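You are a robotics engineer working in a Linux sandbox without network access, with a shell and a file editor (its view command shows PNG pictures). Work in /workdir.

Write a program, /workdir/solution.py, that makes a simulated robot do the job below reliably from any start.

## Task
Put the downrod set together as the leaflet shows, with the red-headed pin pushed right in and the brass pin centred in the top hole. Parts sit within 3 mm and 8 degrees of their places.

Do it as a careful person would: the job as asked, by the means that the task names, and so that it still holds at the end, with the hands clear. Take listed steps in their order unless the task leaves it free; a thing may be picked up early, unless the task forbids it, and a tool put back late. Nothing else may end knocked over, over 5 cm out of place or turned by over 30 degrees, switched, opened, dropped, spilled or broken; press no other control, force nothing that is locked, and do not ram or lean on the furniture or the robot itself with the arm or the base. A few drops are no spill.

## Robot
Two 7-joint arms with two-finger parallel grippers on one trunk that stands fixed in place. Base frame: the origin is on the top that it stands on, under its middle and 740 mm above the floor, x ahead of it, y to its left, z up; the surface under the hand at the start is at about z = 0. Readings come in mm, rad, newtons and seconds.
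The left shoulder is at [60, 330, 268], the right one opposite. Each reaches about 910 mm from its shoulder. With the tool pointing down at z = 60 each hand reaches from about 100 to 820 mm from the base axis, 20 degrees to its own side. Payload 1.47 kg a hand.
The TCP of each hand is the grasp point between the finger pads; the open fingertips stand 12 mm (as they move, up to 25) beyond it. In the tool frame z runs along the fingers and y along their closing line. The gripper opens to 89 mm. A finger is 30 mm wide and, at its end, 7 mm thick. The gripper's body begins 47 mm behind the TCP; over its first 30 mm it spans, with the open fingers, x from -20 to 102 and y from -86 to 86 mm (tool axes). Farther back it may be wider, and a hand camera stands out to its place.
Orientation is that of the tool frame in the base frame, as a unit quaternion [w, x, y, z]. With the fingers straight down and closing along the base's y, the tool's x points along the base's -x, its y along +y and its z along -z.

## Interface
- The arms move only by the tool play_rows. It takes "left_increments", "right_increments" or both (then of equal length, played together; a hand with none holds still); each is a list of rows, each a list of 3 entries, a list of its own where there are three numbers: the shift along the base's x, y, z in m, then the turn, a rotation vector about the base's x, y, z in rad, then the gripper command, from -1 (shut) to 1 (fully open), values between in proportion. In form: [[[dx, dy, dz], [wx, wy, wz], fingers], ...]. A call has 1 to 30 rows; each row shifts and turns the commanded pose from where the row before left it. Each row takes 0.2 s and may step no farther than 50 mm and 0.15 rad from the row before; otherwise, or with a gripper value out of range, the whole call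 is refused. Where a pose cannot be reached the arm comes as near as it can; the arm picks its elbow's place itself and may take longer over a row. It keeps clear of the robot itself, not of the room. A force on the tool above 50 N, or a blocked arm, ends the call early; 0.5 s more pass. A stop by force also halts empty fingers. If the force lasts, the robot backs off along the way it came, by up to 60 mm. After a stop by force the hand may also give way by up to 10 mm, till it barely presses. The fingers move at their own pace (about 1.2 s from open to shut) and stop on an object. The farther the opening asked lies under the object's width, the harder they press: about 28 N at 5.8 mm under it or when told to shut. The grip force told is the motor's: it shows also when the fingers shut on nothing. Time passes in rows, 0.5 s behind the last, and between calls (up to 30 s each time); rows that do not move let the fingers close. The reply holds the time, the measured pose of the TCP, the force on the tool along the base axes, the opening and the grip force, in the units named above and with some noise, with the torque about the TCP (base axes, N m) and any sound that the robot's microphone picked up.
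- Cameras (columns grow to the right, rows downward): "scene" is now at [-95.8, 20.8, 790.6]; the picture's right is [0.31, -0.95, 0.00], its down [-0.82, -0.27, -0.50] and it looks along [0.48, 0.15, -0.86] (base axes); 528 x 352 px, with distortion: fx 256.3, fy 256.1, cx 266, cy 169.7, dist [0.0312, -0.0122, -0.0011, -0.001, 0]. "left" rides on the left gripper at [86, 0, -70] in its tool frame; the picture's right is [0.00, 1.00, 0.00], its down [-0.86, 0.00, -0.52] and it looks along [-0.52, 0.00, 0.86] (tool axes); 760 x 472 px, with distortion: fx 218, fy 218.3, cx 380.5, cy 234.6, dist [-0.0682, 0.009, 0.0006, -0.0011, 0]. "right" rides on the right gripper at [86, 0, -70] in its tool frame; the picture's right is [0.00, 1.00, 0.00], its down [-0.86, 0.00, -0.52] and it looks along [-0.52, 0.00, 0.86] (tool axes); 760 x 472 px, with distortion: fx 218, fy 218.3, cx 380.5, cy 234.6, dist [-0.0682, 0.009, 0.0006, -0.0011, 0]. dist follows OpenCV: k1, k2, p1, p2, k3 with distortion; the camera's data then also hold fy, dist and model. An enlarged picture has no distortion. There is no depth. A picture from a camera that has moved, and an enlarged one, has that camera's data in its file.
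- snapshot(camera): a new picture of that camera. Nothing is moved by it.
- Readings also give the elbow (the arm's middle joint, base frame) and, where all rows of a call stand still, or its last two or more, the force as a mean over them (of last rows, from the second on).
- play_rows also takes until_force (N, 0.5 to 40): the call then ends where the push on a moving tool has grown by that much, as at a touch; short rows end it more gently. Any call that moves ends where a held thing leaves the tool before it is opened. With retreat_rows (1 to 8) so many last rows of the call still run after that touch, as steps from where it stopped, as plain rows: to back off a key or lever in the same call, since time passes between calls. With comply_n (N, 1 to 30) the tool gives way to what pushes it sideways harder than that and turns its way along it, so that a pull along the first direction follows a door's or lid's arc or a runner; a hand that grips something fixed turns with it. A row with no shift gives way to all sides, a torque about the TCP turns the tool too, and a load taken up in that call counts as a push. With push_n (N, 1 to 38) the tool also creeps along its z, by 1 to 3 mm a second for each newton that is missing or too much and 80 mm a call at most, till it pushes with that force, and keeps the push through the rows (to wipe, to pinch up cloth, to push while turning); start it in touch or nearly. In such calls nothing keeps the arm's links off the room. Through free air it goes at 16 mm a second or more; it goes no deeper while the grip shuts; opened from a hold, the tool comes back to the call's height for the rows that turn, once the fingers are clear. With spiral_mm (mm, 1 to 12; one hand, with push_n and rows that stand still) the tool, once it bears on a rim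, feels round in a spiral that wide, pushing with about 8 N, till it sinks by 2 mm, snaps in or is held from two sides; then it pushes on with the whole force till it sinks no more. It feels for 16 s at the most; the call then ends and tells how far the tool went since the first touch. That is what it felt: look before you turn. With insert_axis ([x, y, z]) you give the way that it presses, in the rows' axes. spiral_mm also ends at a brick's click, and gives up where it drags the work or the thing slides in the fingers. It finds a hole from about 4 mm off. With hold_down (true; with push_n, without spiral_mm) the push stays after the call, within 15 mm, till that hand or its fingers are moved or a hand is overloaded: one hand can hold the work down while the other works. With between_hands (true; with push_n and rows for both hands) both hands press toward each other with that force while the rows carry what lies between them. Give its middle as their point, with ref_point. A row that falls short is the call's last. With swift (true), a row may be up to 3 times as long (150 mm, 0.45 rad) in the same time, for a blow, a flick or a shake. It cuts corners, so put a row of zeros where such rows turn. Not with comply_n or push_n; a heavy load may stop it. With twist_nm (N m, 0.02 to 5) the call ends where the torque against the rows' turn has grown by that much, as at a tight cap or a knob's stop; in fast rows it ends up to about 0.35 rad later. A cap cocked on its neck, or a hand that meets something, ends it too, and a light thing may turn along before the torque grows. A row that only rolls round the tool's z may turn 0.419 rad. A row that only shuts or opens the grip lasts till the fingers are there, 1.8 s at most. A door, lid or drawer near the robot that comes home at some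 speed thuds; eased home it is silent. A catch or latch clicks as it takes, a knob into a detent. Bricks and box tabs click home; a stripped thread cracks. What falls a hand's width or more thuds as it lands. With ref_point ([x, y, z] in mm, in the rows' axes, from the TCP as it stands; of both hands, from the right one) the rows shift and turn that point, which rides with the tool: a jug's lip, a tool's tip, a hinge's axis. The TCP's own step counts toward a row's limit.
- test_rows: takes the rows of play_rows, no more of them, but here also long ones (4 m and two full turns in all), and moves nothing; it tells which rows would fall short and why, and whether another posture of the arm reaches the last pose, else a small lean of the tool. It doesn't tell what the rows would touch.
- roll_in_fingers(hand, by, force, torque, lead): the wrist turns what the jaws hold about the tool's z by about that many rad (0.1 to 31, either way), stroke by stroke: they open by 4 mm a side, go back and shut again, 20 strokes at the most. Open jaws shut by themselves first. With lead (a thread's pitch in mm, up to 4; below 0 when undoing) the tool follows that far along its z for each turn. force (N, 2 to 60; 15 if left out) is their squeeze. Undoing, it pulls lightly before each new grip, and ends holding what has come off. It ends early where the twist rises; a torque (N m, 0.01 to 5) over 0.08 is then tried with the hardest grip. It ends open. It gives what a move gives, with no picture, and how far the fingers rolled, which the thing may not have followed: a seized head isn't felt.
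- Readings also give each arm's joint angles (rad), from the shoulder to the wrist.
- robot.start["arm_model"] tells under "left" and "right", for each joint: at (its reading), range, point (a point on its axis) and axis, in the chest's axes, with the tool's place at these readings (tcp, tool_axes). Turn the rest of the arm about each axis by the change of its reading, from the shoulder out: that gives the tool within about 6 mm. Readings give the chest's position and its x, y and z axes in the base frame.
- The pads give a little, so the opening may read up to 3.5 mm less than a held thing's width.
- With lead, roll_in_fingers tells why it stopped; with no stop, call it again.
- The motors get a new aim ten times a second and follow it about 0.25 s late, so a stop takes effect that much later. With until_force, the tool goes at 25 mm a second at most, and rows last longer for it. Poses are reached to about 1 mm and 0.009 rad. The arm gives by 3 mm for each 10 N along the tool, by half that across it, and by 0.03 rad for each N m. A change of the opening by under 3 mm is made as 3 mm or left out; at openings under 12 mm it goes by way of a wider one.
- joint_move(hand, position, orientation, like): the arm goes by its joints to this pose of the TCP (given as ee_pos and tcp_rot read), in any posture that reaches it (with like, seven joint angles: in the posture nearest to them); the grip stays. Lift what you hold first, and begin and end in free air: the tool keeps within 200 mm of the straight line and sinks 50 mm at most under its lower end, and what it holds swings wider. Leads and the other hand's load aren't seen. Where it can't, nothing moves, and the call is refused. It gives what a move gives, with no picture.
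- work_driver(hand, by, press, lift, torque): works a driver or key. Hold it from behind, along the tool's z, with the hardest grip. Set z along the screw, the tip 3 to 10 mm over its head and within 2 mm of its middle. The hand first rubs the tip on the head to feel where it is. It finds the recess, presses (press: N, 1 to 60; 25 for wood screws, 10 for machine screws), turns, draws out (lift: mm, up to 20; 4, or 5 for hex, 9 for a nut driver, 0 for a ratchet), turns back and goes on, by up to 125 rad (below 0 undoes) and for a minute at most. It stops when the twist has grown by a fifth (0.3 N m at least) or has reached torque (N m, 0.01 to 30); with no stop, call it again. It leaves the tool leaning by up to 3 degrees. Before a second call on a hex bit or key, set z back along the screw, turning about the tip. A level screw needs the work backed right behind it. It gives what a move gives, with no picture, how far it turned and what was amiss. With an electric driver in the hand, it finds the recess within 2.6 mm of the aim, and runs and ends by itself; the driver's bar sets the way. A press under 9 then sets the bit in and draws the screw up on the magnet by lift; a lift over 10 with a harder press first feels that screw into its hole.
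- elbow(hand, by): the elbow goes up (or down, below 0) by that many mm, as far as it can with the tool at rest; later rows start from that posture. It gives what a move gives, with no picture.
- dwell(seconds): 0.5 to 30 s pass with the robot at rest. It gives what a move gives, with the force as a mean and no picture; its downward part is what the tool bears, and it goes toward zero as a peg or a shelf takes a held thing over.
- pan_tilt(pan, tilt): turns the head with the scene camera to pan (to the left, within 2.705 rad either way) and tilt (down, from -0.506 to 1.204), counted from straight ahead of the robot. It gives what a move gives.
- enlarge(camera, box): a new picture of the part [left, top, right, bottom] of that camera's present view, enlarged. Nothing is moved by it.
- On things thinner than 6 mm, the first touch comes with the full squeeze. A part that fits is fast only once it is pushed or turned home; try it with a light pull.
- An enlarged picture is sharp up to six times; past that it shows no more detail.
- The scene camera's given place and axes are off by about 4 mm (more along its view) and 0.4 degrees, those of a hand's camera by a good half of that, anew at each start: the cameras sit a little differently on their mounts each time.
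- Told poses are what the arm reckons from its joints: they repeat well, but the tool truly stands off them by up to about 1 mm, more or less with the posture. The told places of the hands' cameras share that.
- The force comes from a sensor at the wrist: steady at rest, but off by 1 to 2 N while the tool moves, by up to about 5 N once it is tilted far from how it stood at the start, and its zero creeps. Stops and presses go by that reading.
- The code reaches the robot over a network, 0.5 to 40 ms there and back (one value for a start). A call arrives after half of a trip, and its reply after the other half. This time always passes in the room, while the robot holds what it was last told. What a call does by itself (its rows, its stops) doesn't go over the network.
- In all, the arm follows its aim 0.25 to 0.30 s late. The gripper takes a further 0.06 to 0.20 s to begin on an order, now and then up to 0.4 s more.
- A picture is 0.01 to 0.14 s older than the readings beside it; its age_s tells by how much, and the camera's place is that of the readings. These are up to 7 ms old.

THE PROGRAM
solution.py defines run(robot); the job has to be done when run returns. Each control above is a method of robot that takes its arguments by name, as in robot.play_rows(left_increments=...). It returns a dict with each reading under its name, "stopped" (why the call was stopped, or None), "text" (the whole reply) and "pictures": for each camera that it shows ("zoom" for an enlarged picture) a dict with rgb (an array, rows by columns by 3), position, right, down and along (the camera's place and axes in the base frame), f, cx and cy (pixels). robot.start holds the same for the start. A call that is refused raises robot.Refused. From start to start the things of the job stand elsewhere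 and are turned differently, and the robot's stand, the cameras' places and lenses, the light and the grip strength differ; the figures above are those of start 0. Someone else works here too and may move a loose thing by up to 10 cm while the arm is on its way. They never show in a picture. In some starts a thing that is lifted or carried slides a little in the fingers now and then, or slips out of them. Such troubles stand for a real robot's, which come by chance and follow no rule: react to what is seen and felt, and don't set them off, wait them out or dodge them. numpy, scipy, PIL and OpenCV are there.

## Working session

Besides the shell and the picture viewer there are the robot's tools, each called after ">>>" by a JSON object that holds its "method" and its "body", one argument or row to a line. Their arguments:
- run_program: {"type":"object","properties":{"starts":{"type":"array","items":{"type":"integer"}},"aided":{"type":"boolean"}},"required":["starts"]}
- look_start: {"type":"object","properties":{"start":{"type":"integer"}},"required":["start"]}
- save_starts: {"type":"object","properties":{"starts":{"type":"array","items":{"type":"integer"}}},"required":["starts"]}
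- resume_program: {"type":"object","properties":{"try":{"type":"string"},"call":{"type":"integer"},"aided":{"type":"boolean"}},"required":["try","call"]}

Start 0 reads:
time_s: 0.0
left_ee_pos: [431.3, 461.9, 250.7]
left_tcp_rot: [0.0, 0.0, 1.0, 0.0]
left_force: [0.0, 0.0, 0.0]
left_moment: [0.0, 0.0, 0.0]
left_grip_width: 88.8
left_grip_force: 0.1
left_joint angles: [-0.483, -0.271, 0.131, 2.253, 0.038, 1.157, 2.768]
left_elbow: [37.9, 311.1, 564.0]
right_ee_pos: [385.1, 71.8, 343.2]
right_tcp_rot: [0.0, 0.0, 1.0, 0.0]
right_force: [0.0, 0.0, 0.0]
right_moment: [0.0, 0.0, 0.0]
right_grip_width: 88.8
right_grip_force: 0.1
right_joint angles: [0.815, 0.136, 0.084, 1.546, -0.012, 1.459, -2.243]
right_elbow: [120.0, -260.1, 551.0]
chest position: [-0.3, -0.1, 267.9]
chest axes: [[1.0, 0.0, 0.0], [0.0, 1.0, 0.0], [0.0, 0.0, 1.0]]
head pan, tilt: [0.314, 1.045]
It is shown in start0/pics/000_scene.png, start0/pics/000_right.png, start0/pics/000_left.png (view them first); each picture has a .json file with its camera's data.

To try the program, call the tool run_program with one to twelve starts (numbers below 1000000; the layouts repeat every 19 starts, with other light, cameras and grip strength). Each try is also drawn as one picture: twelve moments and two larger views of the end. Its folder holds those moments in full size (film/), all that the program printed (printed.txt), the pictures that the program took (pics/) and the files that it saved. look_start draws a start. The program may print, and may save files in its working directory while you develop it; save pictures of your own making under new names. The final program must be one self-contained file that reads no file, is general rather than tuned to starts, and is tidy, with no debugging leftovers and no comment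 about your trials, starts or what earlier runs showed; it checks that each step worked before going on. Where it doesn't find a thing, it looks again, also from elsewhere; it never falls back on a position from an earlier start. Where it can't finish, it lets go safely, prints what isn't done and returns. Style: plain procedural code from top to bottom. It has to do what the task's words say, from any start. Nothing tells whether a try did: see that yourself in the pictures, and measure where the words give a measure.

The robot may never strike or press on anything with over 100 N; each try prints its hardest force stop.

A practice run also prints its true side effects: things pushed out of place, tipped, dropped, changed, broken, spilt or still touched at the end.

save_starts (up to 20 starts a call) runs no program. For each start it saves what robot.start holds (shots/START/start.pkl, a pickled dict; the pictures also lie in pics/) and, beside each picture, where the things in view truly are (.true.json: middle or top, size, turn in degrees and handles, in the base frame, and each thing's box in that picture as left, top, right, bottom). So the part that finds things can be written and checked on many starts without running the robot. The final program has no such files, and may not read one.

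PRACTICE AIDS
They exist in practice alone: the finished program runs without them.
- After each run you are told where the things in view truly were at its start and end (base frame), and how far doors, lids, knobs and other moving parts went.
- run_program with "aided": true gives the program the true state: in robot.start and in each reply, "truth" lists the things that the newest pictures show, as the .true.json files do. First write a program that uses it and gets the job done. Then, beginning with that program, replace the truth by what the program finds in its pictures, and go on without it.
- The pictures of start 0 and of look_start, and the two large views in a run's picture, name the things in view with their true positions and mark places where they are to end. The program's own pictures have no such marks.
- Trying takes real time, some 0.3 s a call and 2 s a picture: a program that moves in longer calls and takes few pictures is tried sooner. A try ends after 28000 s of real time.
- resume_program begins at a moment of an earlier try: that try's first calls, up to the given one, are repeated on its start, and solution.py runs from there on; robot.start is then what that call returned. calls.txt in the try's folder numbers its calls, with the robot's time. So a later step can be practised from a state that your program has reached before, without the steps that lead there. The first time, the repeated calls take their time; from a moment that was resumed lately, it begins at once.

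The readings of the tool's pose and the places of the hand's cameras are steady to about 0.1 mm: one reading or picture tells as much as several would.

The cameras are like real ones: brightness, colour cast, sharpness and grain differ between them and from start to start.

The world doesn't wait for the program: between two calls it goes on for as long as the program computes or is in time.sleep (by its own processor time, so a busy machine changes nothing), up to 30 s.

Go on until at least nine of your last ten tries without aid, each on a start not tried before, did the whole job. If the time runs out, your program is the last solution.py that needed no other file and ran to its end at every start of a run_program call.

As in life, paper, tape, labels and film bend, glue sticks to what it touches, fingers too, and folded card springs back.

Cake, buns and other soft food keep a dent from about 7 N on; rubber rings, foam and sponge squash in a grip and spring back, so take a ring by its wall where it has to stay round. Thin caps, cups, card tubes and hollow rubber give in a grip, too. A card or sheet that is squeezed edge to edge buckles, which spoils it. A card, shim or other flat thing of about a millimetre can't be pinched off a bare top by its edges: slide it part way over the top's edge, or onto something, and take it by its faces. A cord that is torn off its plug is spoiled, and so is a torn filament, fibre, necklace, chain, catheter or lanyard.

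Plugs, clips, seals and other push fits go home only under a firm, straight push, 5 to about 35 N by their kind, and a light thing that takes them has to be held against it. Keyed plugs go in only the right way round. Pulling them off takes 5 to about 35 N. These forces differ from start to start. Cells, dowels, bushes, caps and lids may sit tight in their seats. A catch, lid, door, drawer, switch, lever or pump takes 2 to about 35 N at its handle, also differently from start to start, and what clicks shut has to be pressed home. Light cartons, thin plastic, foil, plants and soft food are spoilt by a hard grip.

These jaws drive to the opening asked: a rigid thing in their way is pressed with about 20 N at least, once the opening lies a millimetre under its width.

```bash
cd /workdir; ls -laR . | head -50; for f in start0/pics/*.json; do echo $f; cat $f; echo; done; nproc; python3 -c "import cv2, scipy, numpy; print(cv2.__version__, scipy.__version__, numpy.__version__)"
```

```text
.:
total 16
drwxr-xr-x  4 agent agent 4096 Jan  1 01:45 .
drwxr-xr-x 22 root  root  4096 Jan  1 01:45 ..
drwxr-xr-x  2 agent agent 4096 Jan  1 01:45 pics
drwxr-xr-x  3 agent agent 4096 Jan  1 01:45 start0

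./pics:
total 8
drwxr-xr-x 2 agent agent 4096 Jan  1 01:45 .
drwxr-xr-x 4 agent agent 4096 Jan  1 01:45 ..

./start0:
total 12
drwxr-xr-x 3 agent agent 4096 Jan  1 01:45 .
drwxr-xr-x 4 agent agent 4096 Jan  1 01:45 ..
drwxr-xr-x 2 agent agent 4096 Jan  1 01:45 pics

./start0/pics:
total 1252
drwxr-xr-x 2 agent agent   4096 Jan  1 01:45 .
drwxr-xr-x 3 agent agent   4096 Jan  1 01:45 ..
-rw-r--r-- 1 agent agent    272 Jan  1  1970 000_left.json
-rw-r--r-- 1 agent agent 417948 Jan  1  1970 000_left.png
-rw-r--r-- 1 agent agent    270 Jan  1  1970 000_right.json
-rw-r--r-- 1 agent agent 560350 Jan  1  1970 000_right.png
-rw-r--r-- 1 agent agent    270 Jan  1  1970 000_scene.json
-rw-r--r-- 1 agent agent 277742 Jan  1  1970 000_scene.png
start0/pics/000_left.json
{"position": [345.7, 461.3, 321.2], "right": [0.0008, 1.0, -0.0009], "down": [0.8547, -0.0001, 0.5191], "along": [0.5191, -0.0012, -0.8547], "f": 218.0, "cx": 380.5, "cy": 234.6, "fy": 218.3, "dist": [-0.0682, 0.009, 0.0006, -0.0011, 0], "model": "radial", "age_s": 0.097}
start0/pics/000_right.json
{"position": [298.6, 71.3, 412.6], "right": [0.001, 1.0, -0.0014], "down": [0.8546, -0.0001, 0.5194], "along": [0.5194, -0.0017, -0.8546], "f": 218.0, "cx": 380.5, "cy": 234.6, "fy": 218.3, "dist": [-0.0682, 0.009, 0.0006, -0.0011, 0], "model": "radial", "age_s": 0.086}
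start0/pics/000_scene.json
{"position": [-95.8, 20.8, 790.6], "right": [0.3087, -0.9512, 0.0], "down": [-0.8226, -0.267, -0.502], "along": [0.4775, 0.1549, -0.8649], "f": 256.3, "cx": 266.0, "cy": 169.7, "fy": 256.1, "dist": [0.0312, -0.0122, -0.0011, -0.001, 0], "model": "radial", "age_s": 0.11}
2
4.12.0 1.16.1 2.3.5
```

View /workdir/start0/pics/000_scene.png

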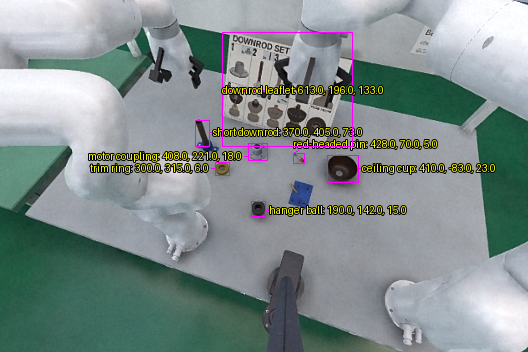

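View /workdir/start0/pics/000_right.png

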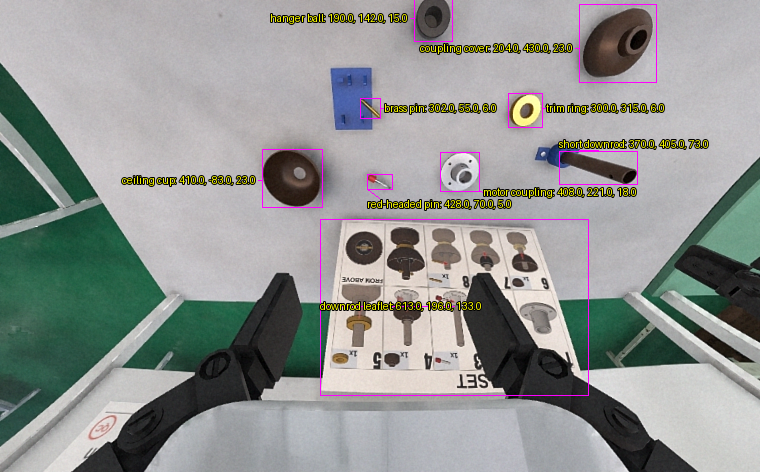

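View /workdir/start0/pics/000_left.png

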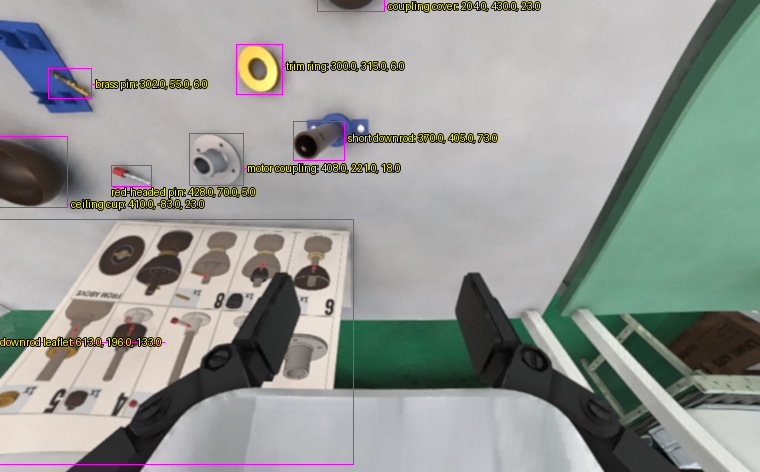

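>>> {"method": "save_starts", "body": {
  "starts": [0,1,2,3,4,5,6,7,8,9,10,11,12,13,14,15,16,17,18]
}}

```text
shots/0: start.pkl, pics/000_scene.true.json, pics/000_right.true.json, pics/000_left.true.json
shots/1: start.pkl, pics/000_scene.true.json, pics/000_right.true.json, pics/000_left.true.json
shots/2: start.pkl, pics/000_scene.true.json, pics/000_right.true.json, pics/000_left.true.json
shots/3: start.pkl, pics/000_scene.true.json, pics/000_right.true.json, pics/000_left.true.json
shots/4: start.pkl, pics/000_scene.true.json, pics/000_right.true.json, pics/000_left.true.json
shots/5: start.pkl, pics/000_scene.true.json, pics/000_right.true.json, pics/000_left.true.json
shots/6: start.pkl, pics/000_scene.true.json, pics/000_right.true.json, pics/000_left.true.json
shots/7: start.pkl, pics/000_scene.true.json, pics/000_right.true.json, pics/000_left.true.json
shots/8: start.pkl, pics/000_scene.true.json, pics/000_right.true.json, pics/000_left.true.json
shots/9: start.pkl, pics/000_scene.true.json, pics/000_right.true.json, pics/000_left.true.json
shots/10: start.pkl, pics/000_scene.true.json, pics/000_right.true.json, pics/000_left.true.json
shots/11: start.pkl, pics/000_scene.true.json, pics/000_right.true.json, pics/000_left.true.json
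shots/12: start.pkl, pics/000_scene.true.json, pics/000_right.true.json, pics/000_left.true.json
shots/13: start.pkl, pics/000_scene.true.json, pics/000_right.true.json, pics/000_left.true.json
shots/14: start.pkl, pics/000_scene.true.json, pics/000_right.true.json, pics/000_left.true.json
shots/15: start.pkl, pics/000_scene.true.json, pics/000_right.true.json, pics/000_left.true.json
shots/16: start.pkl, pics/000_scene.true.json, pics/000_right.true.json, pics/000_left.true.json
shots/17: start.pkl, pics/000_scene.true.json, pics/000_right.true.json, pics/000_left.true.json
shots/18: start.pkl, pics/000_scene.true.json, pics/000_right.true.json, pics/000_left.true.json
```

```bash
cd /workdir; ls -la shots/0 shots/0/pics; cat shots/0/pics/000_right.true.json; echo; python3 -c "
import pickle
d=pickle.load(open('shots/0/start.pkl','rb'))
for k,v in d.items():
    if k=='pictures':
        for c,p in v.items(): print(c,{a:(b if a!='rgb' else b.shape) for a,b in p.items()})
    else: print(k,repr(v))
"
```

```text
shots/0:
total 2664
drwxr-xr-x  3 agent agent    4096 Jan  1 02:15 .
drwxr-xr-x 21 agent agent    4096 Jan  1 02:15 ..
drwxr-xr-x  2 agent agent    4096 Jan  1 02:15 pics
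-rw-r--r--  1 agent agent 2714897 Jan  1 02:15 start.pkl

shots/0/pics:
total 1284
drwxr-xr-x 2 agent agent   4096 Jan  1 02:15 .
drwxr-xr-x 3 agent agent   4096 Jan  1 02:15 ..
-rw-r--r-- 1 agent agent    272 Jan  1  1970 000_left.json
-rw-r--r-- 1 agent agent 419680 Jan  1  1970 000_left.png
-rw-r--r-- 1 agent agent   1501 Jan  1  1970 000_left.true.json
-rw-r--r-- 1 agent agent    270 Jan  1  1970 000_right.json
-rw-r--r-- 1 agent agent 577140 Jan  1  1970 000_right.png
-rw-r--r-- 1 agent agent   1532 Jan  1  1970 000_right.true.json
-rw-r--r-- 1 agent agent    270 Jan  1  1970 000_scene.json
-rw-r--r-- 1 agent agent 282304 Jan  1  1970 000_scene.png
-rw-r--r-- 1 agent agent   1480 Jan  1  1970 000_scene.true.json
{"time_s": 0.0, "things": [{"name": "motor coupling", "centre": [408.0, 221.0, 18.0], "size": [72.0, 72.0, 36.0], "yaw": -171.0, "tilt": 0, "foot_top_z": [0.0, 36.0], "box": [440, 152, 479, 191]}, {"name": "short downrod", "centre": [370.0, 405.0, 73.0], "size": [21.0, 21.0, 145.0], "yaw": -60.0, "tilt": 0, "foot_top_z": [0.0, 145.0], "box": [559, 151, 637, 184]}, {"name": "red-headed pin", "centre": [428.0, 70.0, 5.0], "size": [50.0, 13.0, 13.0], "yaw": -121.0, "tilt": 13, "foot_top_z": [-5.0, 15.0], "box": [367, 174, 392, 189]}, {"name": "coupling cover", "centre": [204.0, 430.0, 23.0], "size": [80.0, 80.0, 46.0], "yaw": 135.0, "tilt": 0, "foot_top_z": [0.0, 46.0], "box": [579, 4, 656, 82]}, {"name": "trim ring", "centre": [300.0, 315.0, 6.0], "size": [48.0, 48.0, 11.0], "yaw": 62.0, "tilt": 0, "foot_top_z": [0.0, 11.0], "box": [508, 93, 542, 127]}, {"name": "ceiling cup", "centre": [410.0, -83.0, 23.0], "size": [100.0, 100.0, 46.0], "yaw": -43.0, "tilt": 0, "foot_top_z": [0.0, 46.0], "box": [262, 149, 322, 207]}, {"name": "hanger ball", "centre": [190.0,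 142.0, 15.0], "size": [46.0, 46.0, 30.0], "yaw": -90.0, "tilt": 0, "foot_top_z": [0.0, 30.0], "box": [414, -5, 452, 41]}, {"name": "brass pin", "centre": [302.0, 55.0, 6.0], "size": [42.0, 6.0, 6.0], "yaw": -131.0, "tilt": 11, "foot_top_z": [2.0, 10.0], "box": [360, 98, 380, 118]}, {"name": "downrod leaflet", "centre": [613.0, 196.0, 133.0], "size": [420.0, 193.0, 265.0], "yaw": -93.0, "tilt": 0, "foot_top_z": [0.0, 265.0], "box": [320, 219, 588, 395]}]}
stopped None
text 'time_s: 0.0\nleft_ee_pos: [431.3, 461.9, 250.7]\nleft_tcp_rot: [0.0, 0.0, 1.0, 0.0]\nleft_force: [0.0, 0.0, 0.0]\nleft_moment: [0.0, 0.0, 0.0]\nleft_grip_width: 88.8\nleft_grip_force: 0.1\nleft_joint angles: [-0.483, -0.271, 0.131, 2.253, 0.038, 1.157, 2.768]\nleft_elbow: [37.9, 311.1, 564.0]\nright_ee_pos: [385.1, 71.8, 343.2]\nright_tcp_rot: [0.0, 0.0, 1.0, 0.0]\nright_force: [0.0, 0.0, 0.0]\nright_moment: [0.0, 0.0, 0.0]\nright_grip_width: 88.8\nright_grip_force: 0.1\nright_joint angles: [0.815, 0.136, 0.084, 1.546, -0.012, 1.459, -2.243]\nright_elbow: [120.0, -260.1, 551.0]\nchest position: [-0.3, -0.1, 267.9]\nchest axes: [[1.0, 0.0, 0.0], [0.0, 1.0, 0.0], [0.0, 0.0, 1.0]]\nhead pan, tilt: [0.314, 1.045]'
time_s 0.0
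left_ee_pos [431.3, 461.9, 250.7]
left_tcp_rot [0.0, 0.0, 1.0, 0.0]
left_force [0.0, 0.0, 0.0]
left_moment [0.0, 0.0, 0.0]
left_grip_width 88.8
left_grip_force 0.1
left_joint angles [-0.483, -0.271, 0.131, 2.253, 0.038, 1.157, 2.768]
left_elbow [37.9, 311.1, 564.0]
right_ee_pos [385.1, 71.8, 343.2]
right_tcp_rot [0.0, 0.0, 1.0, 0.0]
right_force [0.0, 0.0, 0.0]
right_moment [0.0, 0.0, 0.0]
right_grip_width 88.8
right_grip_force 0.1
right_joint angles [0.815, 0.136, 0.084, 1.546, -0.012, 1.459, -2.243]
right_elbow [120.0, -260.1, 551.0]
chest position [-0.3, -0.1, 267.9]
chest axes [[1.0, 0.0, 0.0], [0.0, 1.0, 0.0], [0.0, 0.0, 1.0]]
head pan, tilt [0.314, 1.045]
scene {'position': array([-95.8,  20.8, 790.6]), 'right': array([ 0.3087, -0.9512,  0.    ]), 'down': array([-0.8226, -0.267 , -0.502 ]), 'along': array([ 0.4775,  0.1549, -0.8649]), 'f': 256.3, 'cx': 266.0, 'cy': 169.7, 'fy': 256.1, 'dist': array([ 0.0312, -0.0122, -0.0011, -0.001 ,  0.    ]), 'model': 'radial', 'age_s': 0.11, 'rgb': (352, 528, 3)}
right {'position': array([298.6,  71.3, 412.6]), 'right': array([ 0.001 ,  1.    , -0.0014]), 'down': array([ 8.546e-01, -1.000e-04,  5.194e-01]), 'along': array([ 0.5194, -0.0017, -0.8546]), 'f': 218.0, 'cx': 380.5, 'cy': 234.6, 'fy': 218.3, 'dist': array([-0.0682,  0.009 ,  0.0006, -0.0011,  0.    ]), 'model': 'radial', 'age_s': 0.086, 'rgb': (472, 760, 3)}
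left {'position': array([345.7, 461.3, 321.2]), 'right': array([ 8.e-04,  1.e+00, -9.e-04]), 'down': array([ 8.547e-01, -1.000e-04,  5.191e-01]), 'along': array([ 0.5191, -0.0012, -0.8547]), 'f': 218.0, 'cx': 380.5, 'cy': 234.6, 'fy': 218.3, 'dist': array([-0.0682,  0.009 ,  0.0006, -0.0011,  0.    ]), 'model': 'radial', 'age_s': 0.097, 'rgb': (472, 760, 3)}
arm_model {'left': {'at': [-0.48398, -0.27035, 0.1302, 2.2527, 0.03787, 1.15733, 2.76774], 'range': [[-3.05433, 3.05433], [-2.02458, 2.05949], [-3.05433, 3.05433], [-0.05236, 3.15905], [-3.05433, 3.05433], [-1.65806, 3.10669], [-3.05433, 3.05433]], 'point': [[60.0, 330.0, 0.0], [60.0, 330.0, 0.0], [-9.3, 293.6, 282.4], [38.3, 310.9, 296.3], [360.4, 434.0, 229.6], [360.4, 434.0, 229.6], [431.1, 461.7, 132.6]], 'axis': [[0.0, 0.0, -1.0], [-0.4653, 0.8851, 0.0], [0.2364, 0.1243, -0.9637], [-0.3506, 0.9359, 0.0347], [-0.8525, -0.3342, 0.4018], [-0.365, 0.931, 0.0], [0.0, 0.0, 1.0]], 'slides': [False, False, False, False, False, False, False], 'tcp': [431.1, 461.8, -17.2], 'tool_axes': [[-1.0, 0.0003, 0.0], [0.0003, 1.0, 0.0], [0.0, 0.0, -1.0]]}, 'right': {'at': [0.81472, 0.13666, 0.08343, 1.54654, -0.01204, 1.45875, -2.2424], 'range': [[-3.05433, 3.05433], [-2.02458, 2.05949], [-3.05433, 3.05433], [-0.05236, 3.15905], [-3.05433, 3.05433], [-1.65806, 3.10669], [-3.05433, 3.05433]], 'point': [[60.0, -330.0, 0.0], [60.0, -330.0, 0.0], [87.4, -300.9, 290.3], [119.8, -260.2, 283.2], [337.8, 12.3, 321.9], [337.8, 12.3, 321.9], [385.1, 71.8, 224.9]], 'axis': [[0.0, 0.0, 1.0], [-0.7276, 0.686, 0.0], [0.0935, 0.0992, 0.9907], [-0.7817, 0.6236, 0.0114], [0.6187, 0.7776, -0.1117], [-0.7826, 0.6225, -0.0006], [0.0005, -0.0003, -1.0]], 'slides': [False, False, False, False, False, False, False], 'tcp': [385.2, 71.7, 75.1], 'tool_axes':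 [[-1.0, 0.0003, -0.0005], [0.0003, 1.0, -0.0003], [0.0005, -0.0003, -1.0]]}}
```

```bash
cd /workdir; python3 -c "
import json,pickle,glob
for s in range(19):
    d=pickle.load(open(f'shots/{s}/start.pkl','rb'))
    T={}
    for c in ['scene','left','right']:
        for t in json.load(open(f'shots/{s}/pics/000_{c}.true.json'))['things']: T[t['name']]=t
    print('START',s,d['left_ee_pos'],d['right_ee_pos'],d['head pan, tilt'],d['pictures']['scene']['position'], d['left_tcp_rot'],d['right_tcp_rot'], d['chest position'])
    for n in sorted(T): t=T[n]; print('   ',n,t['centre'],t['size'],t['yaw'],t['tilt'],t['foot_top_z'])
"
python3 -c "
import cv2,numpy as np
ims=[cv2.imread(f'/workdir/shots/{s}/pics/000_scene.png') for s in range(19)]
ims.append(ims[0]*0)
for k in range(2):
    sub=ims[k*9:k*9+9]
    cv2.imwrite(f'/workdir/pics/sc{k}.png',np.vstack([np.hstack(sub[i*3:i*3+3]) for i in range(3)]))
"
```

```text
START 0 [431.3, 461.9, 250.7] [385.1, 71.8, 343.2] [0.314, 1.045] [-95.8  20.8 790.6] [0.0, 0.0, 1.0, 0.0] [0.0, 0.0, 1.0, 0.0] [-0.3, -0.1, 267.9]
    brass pin [302.0, 55.0, 6.0] [42.0, 6.0, 6.0] -131.0 11 [2.0, 10.0]
    ceiling cup [410.0, -83.0, 23.0] [100.0, 100.0, 46.0] -43.0 0 [0.0, 46.0]
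    coupling cover [204.0, 430.0, 23.0] [80.0, 80.0, 46.0] 135.0 0 [0.0, 46.0]
    downrod leaflet [613.0, 196.0, 133.0] [420.0, 193.0, 265.0] -93.0 0 [0.0, 265.0]
    hanger ball [190.0, 142.0, 15.0] [46.0, 46.0, 30.0] -90.0 0 [0.0, 30.0]
    motor coupling [408.0, 221.0, 18.0] [72.0, 72.0, 36.0] -171.0 0 [0.0, 36.0]
    red-headed pin [428.0, 70.0, 5.0] [50.0, 13.0, 13.0] -121.0 13 [-5.0, 15.0]
    short downrod [370.0, 405.0, 73.0] [21.0, 21.0, 145.0] -60.0 0 [0.0, 145.0]
    trim ring [300.0, 315.0, 6.0] [48.0, 48.0, 11.0] 62.0 0 [0.0, 11.0]
START 1 [394.2, 510.2, 349.5] [461.6, 23.5, 337.3] [0.698, 1.086] [-110.5   41.5  787.9] [0.0, 0.001, 1.0, 0.0] [0.0, -0.001, 1.0, 0.0] [-0.0, -0.0, 267.9]
    brass pin [301.0, 245.0, 3.0] [42.0, 6.0, 6.0] 98.0 0 [0.0, 6.0]
    ceiling cup [204.0, 15.0, 23.0] [100.0, 100.0, 46.0] 81.0 0 [0.0, 46.0]
    coupling cover [381.0, 234.0, 23.0] [80.0, 80.0, 46.0] 45.0 0 [0.0, 46.0]
    downrod leaflet [570.0, 238.0, 133.0] [420.0, 193.0, 265.0] -91.0 0 [0.0, 265.0]
    hanger ball [280.0, 339.0, 15.0] [46.0, 46.0, 30.0] -45.0 0 [0.0, 30.0]
    motor coupling [355.0, 108.0, 18.0] [72.0, 72.0, 36.0] -136.0 0 [0.0, 36.0]
    red-headed pin [175.0, 247.0, 5.0] [50.0, 13.0, 13.0] -153.0 13 [-5.0, 15.0]
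    short downrod [320.0, 505.0, 73.0] [21.0, 21.0, 145.0] -60.0 0 [0.0, 145.0]
    trim ring [244.0, 554.0, 6.0] [48.0, 48.0, 11.0] 120.0 0 [0.0, 11.0]
START 2 [349.5, 449.4, 349.6] [460.7, 40.9, 254.0] [0.229, 1.119] [-99.2  14.1 785.9] [-0.002, 0.0, 1.0, 0.001] [0.0, 0.0, 1.0, 0.0] [0.1, -0.1, 268.0]
    brass pin [263.0, 257.0, 3.0] [42.0, 6.0, 6.0] 166.0 0 [0.0, 6.0]
    ceiling cup [356.0, -32.0, 23.0] [100.0, 100.0, 46.0] 43.0 0 [0.0, 46.0]
    coupling cover [418.0, 196.0, 23.0] [80.0, 80.0, 46.0] -84.0 0 [0.0, 46.0]
    downrod leaflet [616.0, 171.0, 133.0] [420.0, 193.0, 265.0] -88.0 0 [0.0, 265.0]
    hanger ball [246.0, 332.0, 15.0] [46.0, 46.0, 30.0] -148.0 0 [0.0, 30.0]
    motor coupling [119.0, 84.0, 18.0] [72.0, 72.0, 36.0] 83.0 0 [0.0, 36.0]
    red-headed pin [322.0, 177.0, 5.0] [50.0, 13.0, 13.0] 22.0 6 [-4.0, 14.0]
    short downrod [370.0, 455.0, 73.0] [21.0, 21.0, 145.0] -60.0 0 [0.0, 145.0]
    trim ring [359.0, 362.0, 6.0] [48.0, 48.0, 11.0] -142.0 0 [0.0, 11.0]
START 3 [349.7, 464.6, 280.0] [456.8, 72.7, 253.1] [0.216, 1.098] [-97.7  13.7 787.2] [0.0, 0.0, 1.0, 0.0] [0.0, 0.0, 1.0, 0.0] [-0.0, 0.0, 268.0]
    brass pin [440.0, 23.0, 3.0] [42.0, 6.0, 6.0] 57.0 0 [0.0, 6.0]
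    ceiling cup [409.0, -92.0, 23.0] [100.0, 100.0, 46.0] -4.0 0 [0.0, 46.0]
    coupling cover [291.0, 329.0, 23.0] [80.0, 80.0, 46.0] -115.0 0 [0.0, 46.0]
    downrod leaflet [622.0, 146.0, 133.0] [420.0, 193.0, 265.0] -91.0 0 [0.0, 265.0]
    hanger ball [418.0, 214.0, 15.0] [46.0, 46.0, 30.0] -95.0 0 [0.0, 30.0]
    motor coupling [227.0, 196.0, 18.0] [72.0, 72.0, 36.0] 53.0 0 [0.0, 36.0]
    red-headed pin [106.0, 114.0, 5.0] [50.0, 13.0, 13.0] -87.0 6 [-4.0, 14.0]
    short downrod [370.0, 455.0, 73.0] [21.0, 21.0, 145.0] -60.0 0 [0.0, 145.0]
    trim ring [503.0, 412.0, 6.0] [48.0, 48.0, 11.0] 3.0 0 [0.0, 11.0]
START 4 [494.3, 428.2, 307.7] [390.5, -28.2, 329.8] [0.208, 1.058] [-94.9  13.7 789.7] [0.0, 0.0, 1.0, 0.0] [0.0, 0.0, 1.0, -0.001] [-0.1, 0.0, 268.0]
    brass pin [306.0, -12.0, 3.0] [42.0, 6.0, 6.0] 54.0 146 [-1.0, 7.0]
    ceiling cup [288.0, -121.0, 23.0] [100.0, 100.0, 46.0] 177.0 0 [0.0, 46.0]
    coupling cover [316.0, 220.0, 23.0] [80.0, 80.0, 46.0] 87.0 0 [0.0, 46.0]
    downrod leaflet [553.0, 253.0, 133.0] [420.0, 193.0, 265.0] -83.0 0 [0.0, 265.0]
    hanger ball [354.0, 22.0, 15.0] [46.0, 46.0, 30.0] -84.0 0 [0.0, 30.0]
    motor coupling [257.0, 101.0, 18.0] [72.0, 72.0, 36.0] -157.0 0 [0.0, 36.0]
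    red-headed pin [247.0, -65.0, 5.0] [50.0, 13.0, 13.0] -6.0 159 [-6.0, 16.0]
    short downrod [320.0, 405.0, 73.0] [21.0, 21.0, 145.0] -60.0 0 [0.0, 145.0]
    trim ring [139.0, 194.0, 6.0] [48.0, 48.0, 11.0] -4.0 0 [0.0, 11.0]
START 5 [440.8, 464.7, 300.8] [386.9, 60.5, 311.9] [0.047, 1.03] [-91.7   3.2 791.6] [0.0, 0.001, 1.0, 0.0] [0.0, 0.0, 1.0, 0.0] [0.0, -0.1, 268.2]
    brass pin [271.0, -46.0, 6.0] [42.0, 6.0, 6.0] -100.0 11 [2.0, 10.0]
    ceiling cup [343.0, -154.0, 23.0] [100.0, 100.0, 46.0] -1.0 0 [0.0, 46.0]
    coupling cover [136.0, 130.0, 23.0] [80.0, 80.0, 46.0] 108.0 0 [0.0, 46.0]
    downrod leaflet [597.0, 38.0, 133.0] [420.0, 193.0, 265.0] -84.0 0 [0.0, 265.0]
    hanger ball [351.0, 176.0, 15.0] [46.0, 46.0, 30.0] 52.0 0 [0.0, 30.0]
    motor coupling [230.0, 341.0, 18.0] [72.0, 72.0, 36.0] 80.0 0 [0.0, 36.0]
    red-headed pin [233.0, -134.0, 5.0] [50.0, 13.0, 13.0] -26.0 13 [-5.0, 15.0]
    short downrod [370.0, 355.0, 73.0] [21.0, 21.0, 145.0] -60.0 0 [0.0, 145.0]
    trim ring [173.0, 16.0, 6.0] [48.0, 48.0, 11.0] 174.0 0 [0.0, 11.0]
START 6 [462.7, -13.2, 279.6] [417.4, -485.0, 268.4] [-0.417, 1.004] [-95.8 -28.4 793.5] [0.0, -0.001, 1.0, 0.0] [0.0, 0.0, 1.0, 0.0] [0.0, 0.0, 268.1]
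    brass pin [310.0, -244.0, 3.0] [42.0, 6.0, 6.0] 155.0 0 [0.0, 6.0]
    ceiling cup [525.0, -385.0, 23.0] [100.0, 100.0, 46.0] 124.0 0 [0.0, 46.0]
    coupling cover [184.0, -272.0, 23.0] [80.0, 80.0, 46.0] -127.0 0 [0.0, 46.0]
    downrod leaflet [491.0, 63.0, 133.0] [420.0, 193.0, 265.0] -46.0 0 [0.0, 265.0]
    hanger ball [557.0, -522.0, 15.0] [46.0, 46.0, 30.0] 147.0 0 [0.0, 30.0]
    motor coupling [439.0, -144.0, 18.0] [72.0, 72.0, 36.0] 145.0 0 [0.0, 36.0]
    red-headed pin [322.0, -409.0, 5.0] [50.0, 13.0, 13.0] 17.0 6 [-4.0, 14.0]
    short downrod [223.0, 18.0, 73.0] [21.0, 21.0, 145.0] -15.0 0 [0.0, 145.0]
    trim ring [320.0, -35.0, 6.0] [48.0, 48.0, 11.0] -58.0 0 [0.0, 11.0]
START 7 [353.7, 298.4, 337.0] [388.5, -48.7, 327.6] [0.084, 1.098] [-96.3   5.4 787.2] [0.0, 0.0, 1.0, 0.0] [0.001, 0.0, 1.0, 0.001] [-0.1, -0.0, 268.0]
    brass pin [389.0, 13.0, 3.0] [42.0, 6.0, 6.0] -37.0 0 [0.0, 6.0]
    ceiling cup [377.0, -161.0, 23.0] [100.0, 100.0, 46.0] -60.0 0 [0.0, 46.0]
    coupling cover [351.0, 104.0, 23.0] [80.0, 80.0, 46.0] -83.0 0 [0.0, 46.0]
    downrod leaflet [596.0, -3.0, 133.0] [420.0, 193.0, 265.0] -94.0 0 [0.0, 265.0]
    hanger ball [174.0, -109.0, 15.0] [46.0, 46.0, 30.0] 143.0 0 [0.0, 30.0]
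    motor coupling [212.0, 96.0, 18.0] [72.0, 72.0, 36.0] -106.0 0 [0.0, 36.0]
    red-headed pin [260.0, -115.0, 8.0] [50.0, 13.0, 13.0] 177.0 13 [-2.0, 18.0]
    short downrod [370.0, 255.0, 73.0] [21.0, 21.0, 145.0] -60.0 0 [0.0, 145.0]
    trim ring [161.0, 262.0, 6.0] [48.0, 48.0, 11.0] 128.0 0 [0.0, 11.0]
START 8 [349.9, 515.5, 350.6] [462.5, 15.6, 324.2] [0.908, 1.148] [-123.    47.4  783.9] [0.001, 0.0, 1.0, 0.0] [0.002, 0.001, 1.0, -0.001] [0.1, 0.1, 268.1]
    ceiling cup [366.0, 85.0, 23.0] [100.0, 100.0, 46.0] -73.0 0 [0.0, 46.0]
    coupling cover [125.0, 441.0, 23.0] [80.0, 80.0, 46.0] 2.0 0 [0.0, 46.0]
    downrod leaflet [592.0, 300.0, 133.0] [420.0, 193.0, 265.0] -93.0 0 [0.0, 265.0]
    hanger ball [426.0, 275.0, 15.0] [46.0, 46.0, 30.0] 72.0 0 [0.0, 30.0]
    motor coupling [310.0, 264.0, 18.0] [72.0, 72.0, 36.0] -53.0 0 [0.0, 36.0]
    red-headed pin [207.0, -13.0, 5.0] [50.0, 13.0, 13.0] 39.0 6 [-4.0, 14.0]
    short downrod [320.0, 505.0, 73.0] [21.0, 21.0, 145.0] -60.0 0 [0.0, 145.0]
    trim ring [149.0, 225.0, 6.0] [48.0, 48.0, 11.0] -144.0 0 [0.0, 11.0]
START 9 [375.5, 110.9, 324.7] [429.7, -264.3, 286.4] [0.126, 1.112] [-97.7   7.9 786.3] [0.0, 0.0, 1.0, 0.0] [0.0, 0.001, 1.0, 0.0] [0.1, -0.1, 267.9]
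    brass pin [305.0, 57.0, 3.0] [42.0, 6.0, 6.0] -42.0 0 [0.0, 6.0]
    ceiling cup [184.0, 63.0, 23.0] [100.0, 100.0, 46.0] 36.0 0 [0.0, 46.0]
    coupling cover [494.0, 356.0, 23.0] [80.0, 80.0, 46.0] 30.0 0 [0.0, 46.0]
    downrod leaflet [617.0, 3.0, 133.0] [420.0, 193.0, 265.0] -90.0 0 [0.0, 265.0]
    hanger ball [447.0, 3.0, 15.0] [46.0, 46.0, 30.0] -70.0 0 [0.0, 30.0]
    motor coupling [112.0, -138.0, 18.0] [72.0, 72.0, 36.0] 145.0 0 [0.0, 36.0]
    red-headed pin [262.0, -124.0, 16.0] [50.0, 13.0, 13.0] -90.0 0 [10.0, 23.0]
    short downrod [370.0, 255.0, 73.0] [21.0, 21.0, 145.0] -60.0 0 [0.0, 145.0]
    trim ring [218.0, 241.0, 6.0] [48.0, 48.0, 11.0] 129.0 0 [0.0, 11.0]
START 10 [484.0, 238.6, 241.9] [368.7, -131.8, 338.6] [-0.138, 1.096] [-96.7  -8.8 787.3] [0.0, 0.0, 1.0, 0.0] [0.0, 0.0, 1.0, 0.0] [0.0, -0.1, 267.9]
    brass pin [261.0, -54.0, 3.0] [42.0, 6.0, 6.0] -43.0 0 [0.0, 6.0]
    ceiling cup [213.0, -337.0, 23.0] [100.0, 100.0, 46.0] -82.0 0 [0.0, 46.0]
    coupling cover [401.0, -132.0, 23.0] [80.0, 80.0, 46.0] 48.0 0 [0.0, 46.0]
    downrod leaflet [581.0, -36.0, 133.0] [420.0, 193.0, 265.0] -86.0 0 [0.0, 265.0]
    hanger ball [384.0, -278.0, 15.0] [46.0, 46.0, 30.0] 34.0 0 [0.0, 30.0]
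    motor coupling [272.0, 62.0, 18.0] [72.0, 72.0, 36.0] -144.0 0 [0.0, 36.0]
    red-headed pin [355.0, 8.0, 5.0] [50.0, 13.0, 13.0] 95.0 6 [-4.0, 14.0]
    short downrod [370.0, 255.0, 73.0] [21.0, 21.0, 145.0] -60.0 0 [0.0, 145.0]
    trim ring [118.0, 198.0, 6.0] [48.0, 48.0, 11.0] 38.0 0 [0.0, 11.0]
START 11 [389.0, -42.9, 338.2] [347.5, -396.2, 346.5] [-0.298, 1.052] [-96.1 -19.7 790.1] [0.0, 0.0, 1.0, 0.001] [0.0, 0.0, 1.0, 0.001] [0.2, 0.0, 267.9]
    brass pin [395.0, -121.0, 3.0] [42.0, 6.0, 6.0] 17.0 0 [0.0, 6.0]
    ceiling cup [517.0, -367.0, 23.0] [100.0, 100.0, 46.0] 84.0 0 [0.0, 46.0]
    coupling cover [195.0, -91.0, 23.0] [80.0, 80.0, 46.0] -93.0 0 [0.0, 46.0]
    downrod leaflet [526.0, 68.0, 133.0] [420.0, 193.0, 265.0] -44.0 0 [0.0, 265.0]
    hanger ball [466.0, -169.0, 15.0] [46.0, 46.0, 30.0] -73.0 0 [0.0, 30.0]
    motor coupling [137.0, -241.0, 18.0] [72.0, 72.0, 36.0] 30.0 0 [0.0, 36.0]
    red-headed pin [211.0, -294.0, 5.0] [50.0, 13.0, 13.0] -128.0 6 [-4.0, 14.0]
    short downrod [152.0, 88.0, 73.0] [21.0, 21.0, 145.0] -15.0 0 [0.0, 145.0]
    trim ring [288.0, 4.0, 6.0] [48.0, 48.0, 11.0] -46.0 0 [0.0, 11.0]
START 12 [435.1, 498.8, 345.9] [461.8, 29.7, 256.6] [0.339, 1.086] [-99.   21.5 787.9] [0.001, 0.0, 1.0, -0.001] [0.001, 0.0, 1.0, 0.0] [0.1, -0.1, 268.0]
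    brass pin [367.0, 124.0, 3.0] [42.0, 6.0, 6.0] -122.0 0 [0.0, 6.0]
    ceiling cup [288.0, -125.0, 23.0] [100.0, 100.0, 46.0] -161.0 0 [0.0, 46.0]
    coupling cover [169.0, 128.0, 23.0] [80.0, 80.0, 46.0] 176.0 0 [0.0, 46.0]
    downrod leaflet [602.0, 229.0, 133.0] [420.0, 193.0, 265.0] -94.0 0 [0.0, 265.0]
    hanger ball [347.0, 285.0, 15.0] [46.0, 46.0, 30.0] -172.0 0 [0.0, 30.0]
    motor coupling [412.0, 195.0, 18.0] [72.0, 72.0, 36.0] -180.0 0 [0.0, 36.0]
    red-headed pin [80.0, 72.0, 5.0] [50.0, 13.0, 13.0] 62.0 13 [-5.0, 15.0]
    short downrod [370.0, 455.0, 73.0] [21.0, 21.0, 145.0] -60.0 0 [0.0, 145.0]
    trim ring [247.0, 284.0, 6.0] [48.0, 48.0, 11.0] 112.0 0 [0.0, 11.0]
START 13 [462.6, 0.5, 332.7] [374.7, -366.7, 330.9] [-0.37, 1.162] [-104.8  -21.4  783.1] [0.0, 0.0, 1.0, 0.0] [0.0, -0.001, 1.0, -0.001] [0.0, -0.0, 268.1]
    brass pin [429.0, -201.0, 3.0] [42.0, 6.0, 6.0] 5.0 0 [0.0, 6.0]
    ceiling cup [222.0, -397.0, 23.0] [100.0, 100.0, 46.0] -82.0 0 [0.0, 46.0]
    coupling cover [283.0, 61.0, 23.0] [80.0, 80.0, 46.0] -179.0 0 [0.0, 46.0]
    downrod leaflet [598.0, -75.0, 133.0] [420.0, 193.0, 265.0] -84.0 0 [0.0, 265.0]
    hanger ball [233.0, -89.0, 15.0] [46.0, 46.0, 30.0] 157.0 0 [0.0, 30.0]
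    motor coupling [353.0, -120.0, 18.0] [72.0, 72.0, 36.0] -72.0 0 [0.0, 36.0]
    red-headed pin [188.0, -163.0, 5.0] [50.0, 13.0, 13.0] 27.0 6 [-4.0, 14.0]
    short downrod [370.0, 155.0, 73.0] [21.0, 21.0, 145.0] -60.0 0 [0.0, 145.0]
    trim ring [138.0, 82.0, 6.0] [48.0, 48.0, 11.0] 71.0 0 [0.0, 11.0]
START 14 [450.5, 357.6, 301.5] [457.6, -67.6, 251.8] [0.639, 1.018] [-104.5   41.3  792.4] [-0.001, -0.001, 1.0, 0.001] [0.0, -0.001, 1.0, 0.0] [-0.1, 0.0, 268.1]
    brass pin [356.0, 189.0, 3.0] [42.0, 6.0, 6.0] 53.0 0 [0.0, 6.0]
    ceiling cup [118.0, 205.0, 23.0] [100.0, 100.0, 46.0] -2.0 0 [0.0, 46.0]
    coupling cover [207.0, 336.0, 23.0] [80.0, 80.0, 46.0] -14.0 0 [0.0, 46.0]
    downrod leaflet [554.0, 242.0, 133.0] [420.0, 193.0, 265.0] -82.0 0 [0.0, 265.0]
    hanger ball [105.0, 61.0, 15.0] [46.0, 46.0, 30.0] -130.0 0 [0.0, 30.0]
    motor coupling [362.0, 53.0, 18.0] [72.0, 72.0, 36.0] -4.0 0 [0.0, 36.0]
    red-headed pin [212.0, 76.0, 16.0] [50.0, 13.0, 13.0] -90.0 0 [10.0, 23.0]
    short downrod [320.0, 455.0, 73.0] [21.0, 21.0, 145.0] -60.0 0 [0.0, 145.0]
    trim ring [250.0, 203.0, 6.0] [48.0, 48.0, 11.0] -165.0 0 [0.0, 11.0]
START 15 [394.2, 242.2, 271.7] [387.5, -56.5, 335.1] [0.136, 1.175] [-102.3    7.9  782.4] [0.0, 0.001, 1.0, 0.0] [0.0, 0.0, 1.0, 0.0] [-0.2, 0.0, 268.1]
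    brass pin [274.0, 128.0, 3.0] [42.0, 6.0, 6.0] -62.0 0 [0.0, 6.0]
    ceiling cup [93.0, -118.0, 23.0] [100.0, 100.0, 46.0] 94.0 0 [0.0, 46.0]
    coupling cover [190.0, 186.0, 23.0] [80.0, 80.0, 46.0] -55.0 0 [0.0, 46.0]
    downrod leaflet [579.0, 168.0, 133.0] [420.0, 193.0, 265.0] -92.0 0 [0.0, 265.0]
    hanger ball [383.0, -8.0, 15.0] [46.0, 46.0, 30.0] 18.0 0 [0.0, 30.0]
    motor coupling [367.0, 138.0, 18.0] [72.0, 72.0, 36.0] -14.0 0 [0.0, 36.0]
    red-headed pin [203.0, -74.0, 5.0] [50.0, 13.0, 13.0] -59.0 6 [-4.0, 14.0]
    short downrod [320.0, 405.0, 73.0] [21.0, 21.0, 145.0] -60.0 0 [0.0, 145.0]
    trim ring [86.0, 153.0, 6.0] [48.0, 48.0, 11.0] -11.0 0 [0.0, 11.0]
START 16 [345.7, 498.1, 349.9] [462.6, 12.2, 273.3] [0.368, 1.107] [-101.    22.8  786.6] [0.0, 0.001, 1.0, 0.0] [0.0, 0.0, 1.0, 0.0] [0.2, 0.0, 268.0]
    brass pin [216.0, 203.0, 3.0] [42.0, 6.0, 6.0] 76.0 0 [0.0, 6.0]
    ceiling cup [332.0, -98.0, 23.0] [100.0, 100.0, 46.0] -153.0 0 [0.0, 46.0]
    coupling cover [170.0, 389.0, 23.0] [80.0, 80.0, 46.0] 109.0 0 [0.0, 46.0]
    downrod leaflet [585.0, 65.0, 133.0] [420.0, 193.0, 265.0] -94.0 0 [0.0, 265.0]
    hanger ball [142.0, -26.0, 15.0] [46.0, 46.0, 30.0] -99.0 0 [0.0, 30.0]
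    motor coupling [382.0, 180.0, 18.0] [72.0, 72.0, 36.0] 32.0 0 [0.0, 36.0]
    red-headed pin [208.0, 95.0, 5.0] [50.0, 13.0, 13.0] 8.0 6 [-4.0, 14.0]
    short downrod [320.0, 405.0, 73.0] [21.0, 21.0, 145.0] -60.0 0 [0.0, 145.0]
    trim ring [76.0, 192.0, 6.0] [48.0, 48.0, 11.0] 88.0 0 [0.0, 11.0]
START 17 [491.3, 395.5, 265.7] [505.4, -0.6, 266.5] [0.202, 1.093] [-97.1  12.9 787.5] [0.0, 0.0, 1.0, -0.001] [0.0, 0.0, 1.0, 0.0] [0.2, -0.1, 268.0]
    brass pin [333.0, 136.0, 3.0] [42.0, 6.0, 6.0] -95.0 0 [0.0, 6.0]
    ceiling cup [219.0, -118.0, 23.0] [100.0, 100.0, 46.0] 66.0 0 [0.0, 46.0]
    coupling cover [217.0, 219.0, 23.0] [80.0, 80.0, 46.0] 30.0 0 [0.0, 46.0]
    downrod leaflet [593.0, 36.0, 133.0] [420.0, 193.0, 265.0] -98.0 0 [0.0, 265.0]
    hanger ball [424.0, 114.0, 15.0] [46.0, 46.0, 30.0] -2.0 0 [0.0, 30.0]
    motor coupling [191.0, 104.0, 18.0] [72.0, 72.0, 36.0] 108.0 0 [0.0, 36.0]
    red-headed pin [172.0, -18.0, 5.0] [50.0, 13.0, 13.0] 27.0 6 [-4.0, 14.0]
    short downrod [370.0, 355.0, 73.0] [21.0, 21.0, 145.0] -60.0 0 [0.0, 145.0]
    trim ring [345.0, 209.0, 6.0] [48.0, 48.0, 11.0] -10.0 0 [0.0, 11.0]
START 18 [420.9, 192.2, 246.5] [368.0, -132.7, 346.4] [-0.077, 1.126] [-98.4  -4.7 785.3] [0.0, 0.0, 1.0, -0.001] [0.0, 0.0, 1.0, 0.0] [-0.1, -0.1, 268.1]
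    brass pin [332.0, -117.0, 6.0] [42.0, 6.0, 6.0] -94.0 0 [3.0, 9.0]
    ceiling cup [370.0, -281.0, 23.0] [100.0, 100.0, 46.0] 81.0 0 [0.0, 46.0]
    coupling cover [145.0, 72.0, 23.0] [80.0, 80.0, 46.0] 5.0 0 [0.0, 46.0]
    downrod leaflet [608.0, 120.0, 133.0] [420.0, 193.0, 265.0] -98.0 0 [0.0, 265.0]
    hanger ball [252.0, 73.0, 15.0] [46.0, 46.0, 30.0] 74.0 0 [0.0, 30.0]
    motor coupling [323.0, -20.0, 18.0] [72.0, 72.0, 36.0] 124.0 0 [0.0, 36.0]
    red-headed pin [158.0, -212.0, 5.0] [50.0, 13.0, 13.0] 130.0 13 [-5.0, 15.0]
    short downrod [370.0, 255.0, 73.0] [21.0, 21.0, 145.0] -60.0 0 [0.0, 145.0]
    trim ring [416.0, 322.0, 6.0] [48.0, 48.0, 11.0] -20.0 0 [0.0, 11.0]
```

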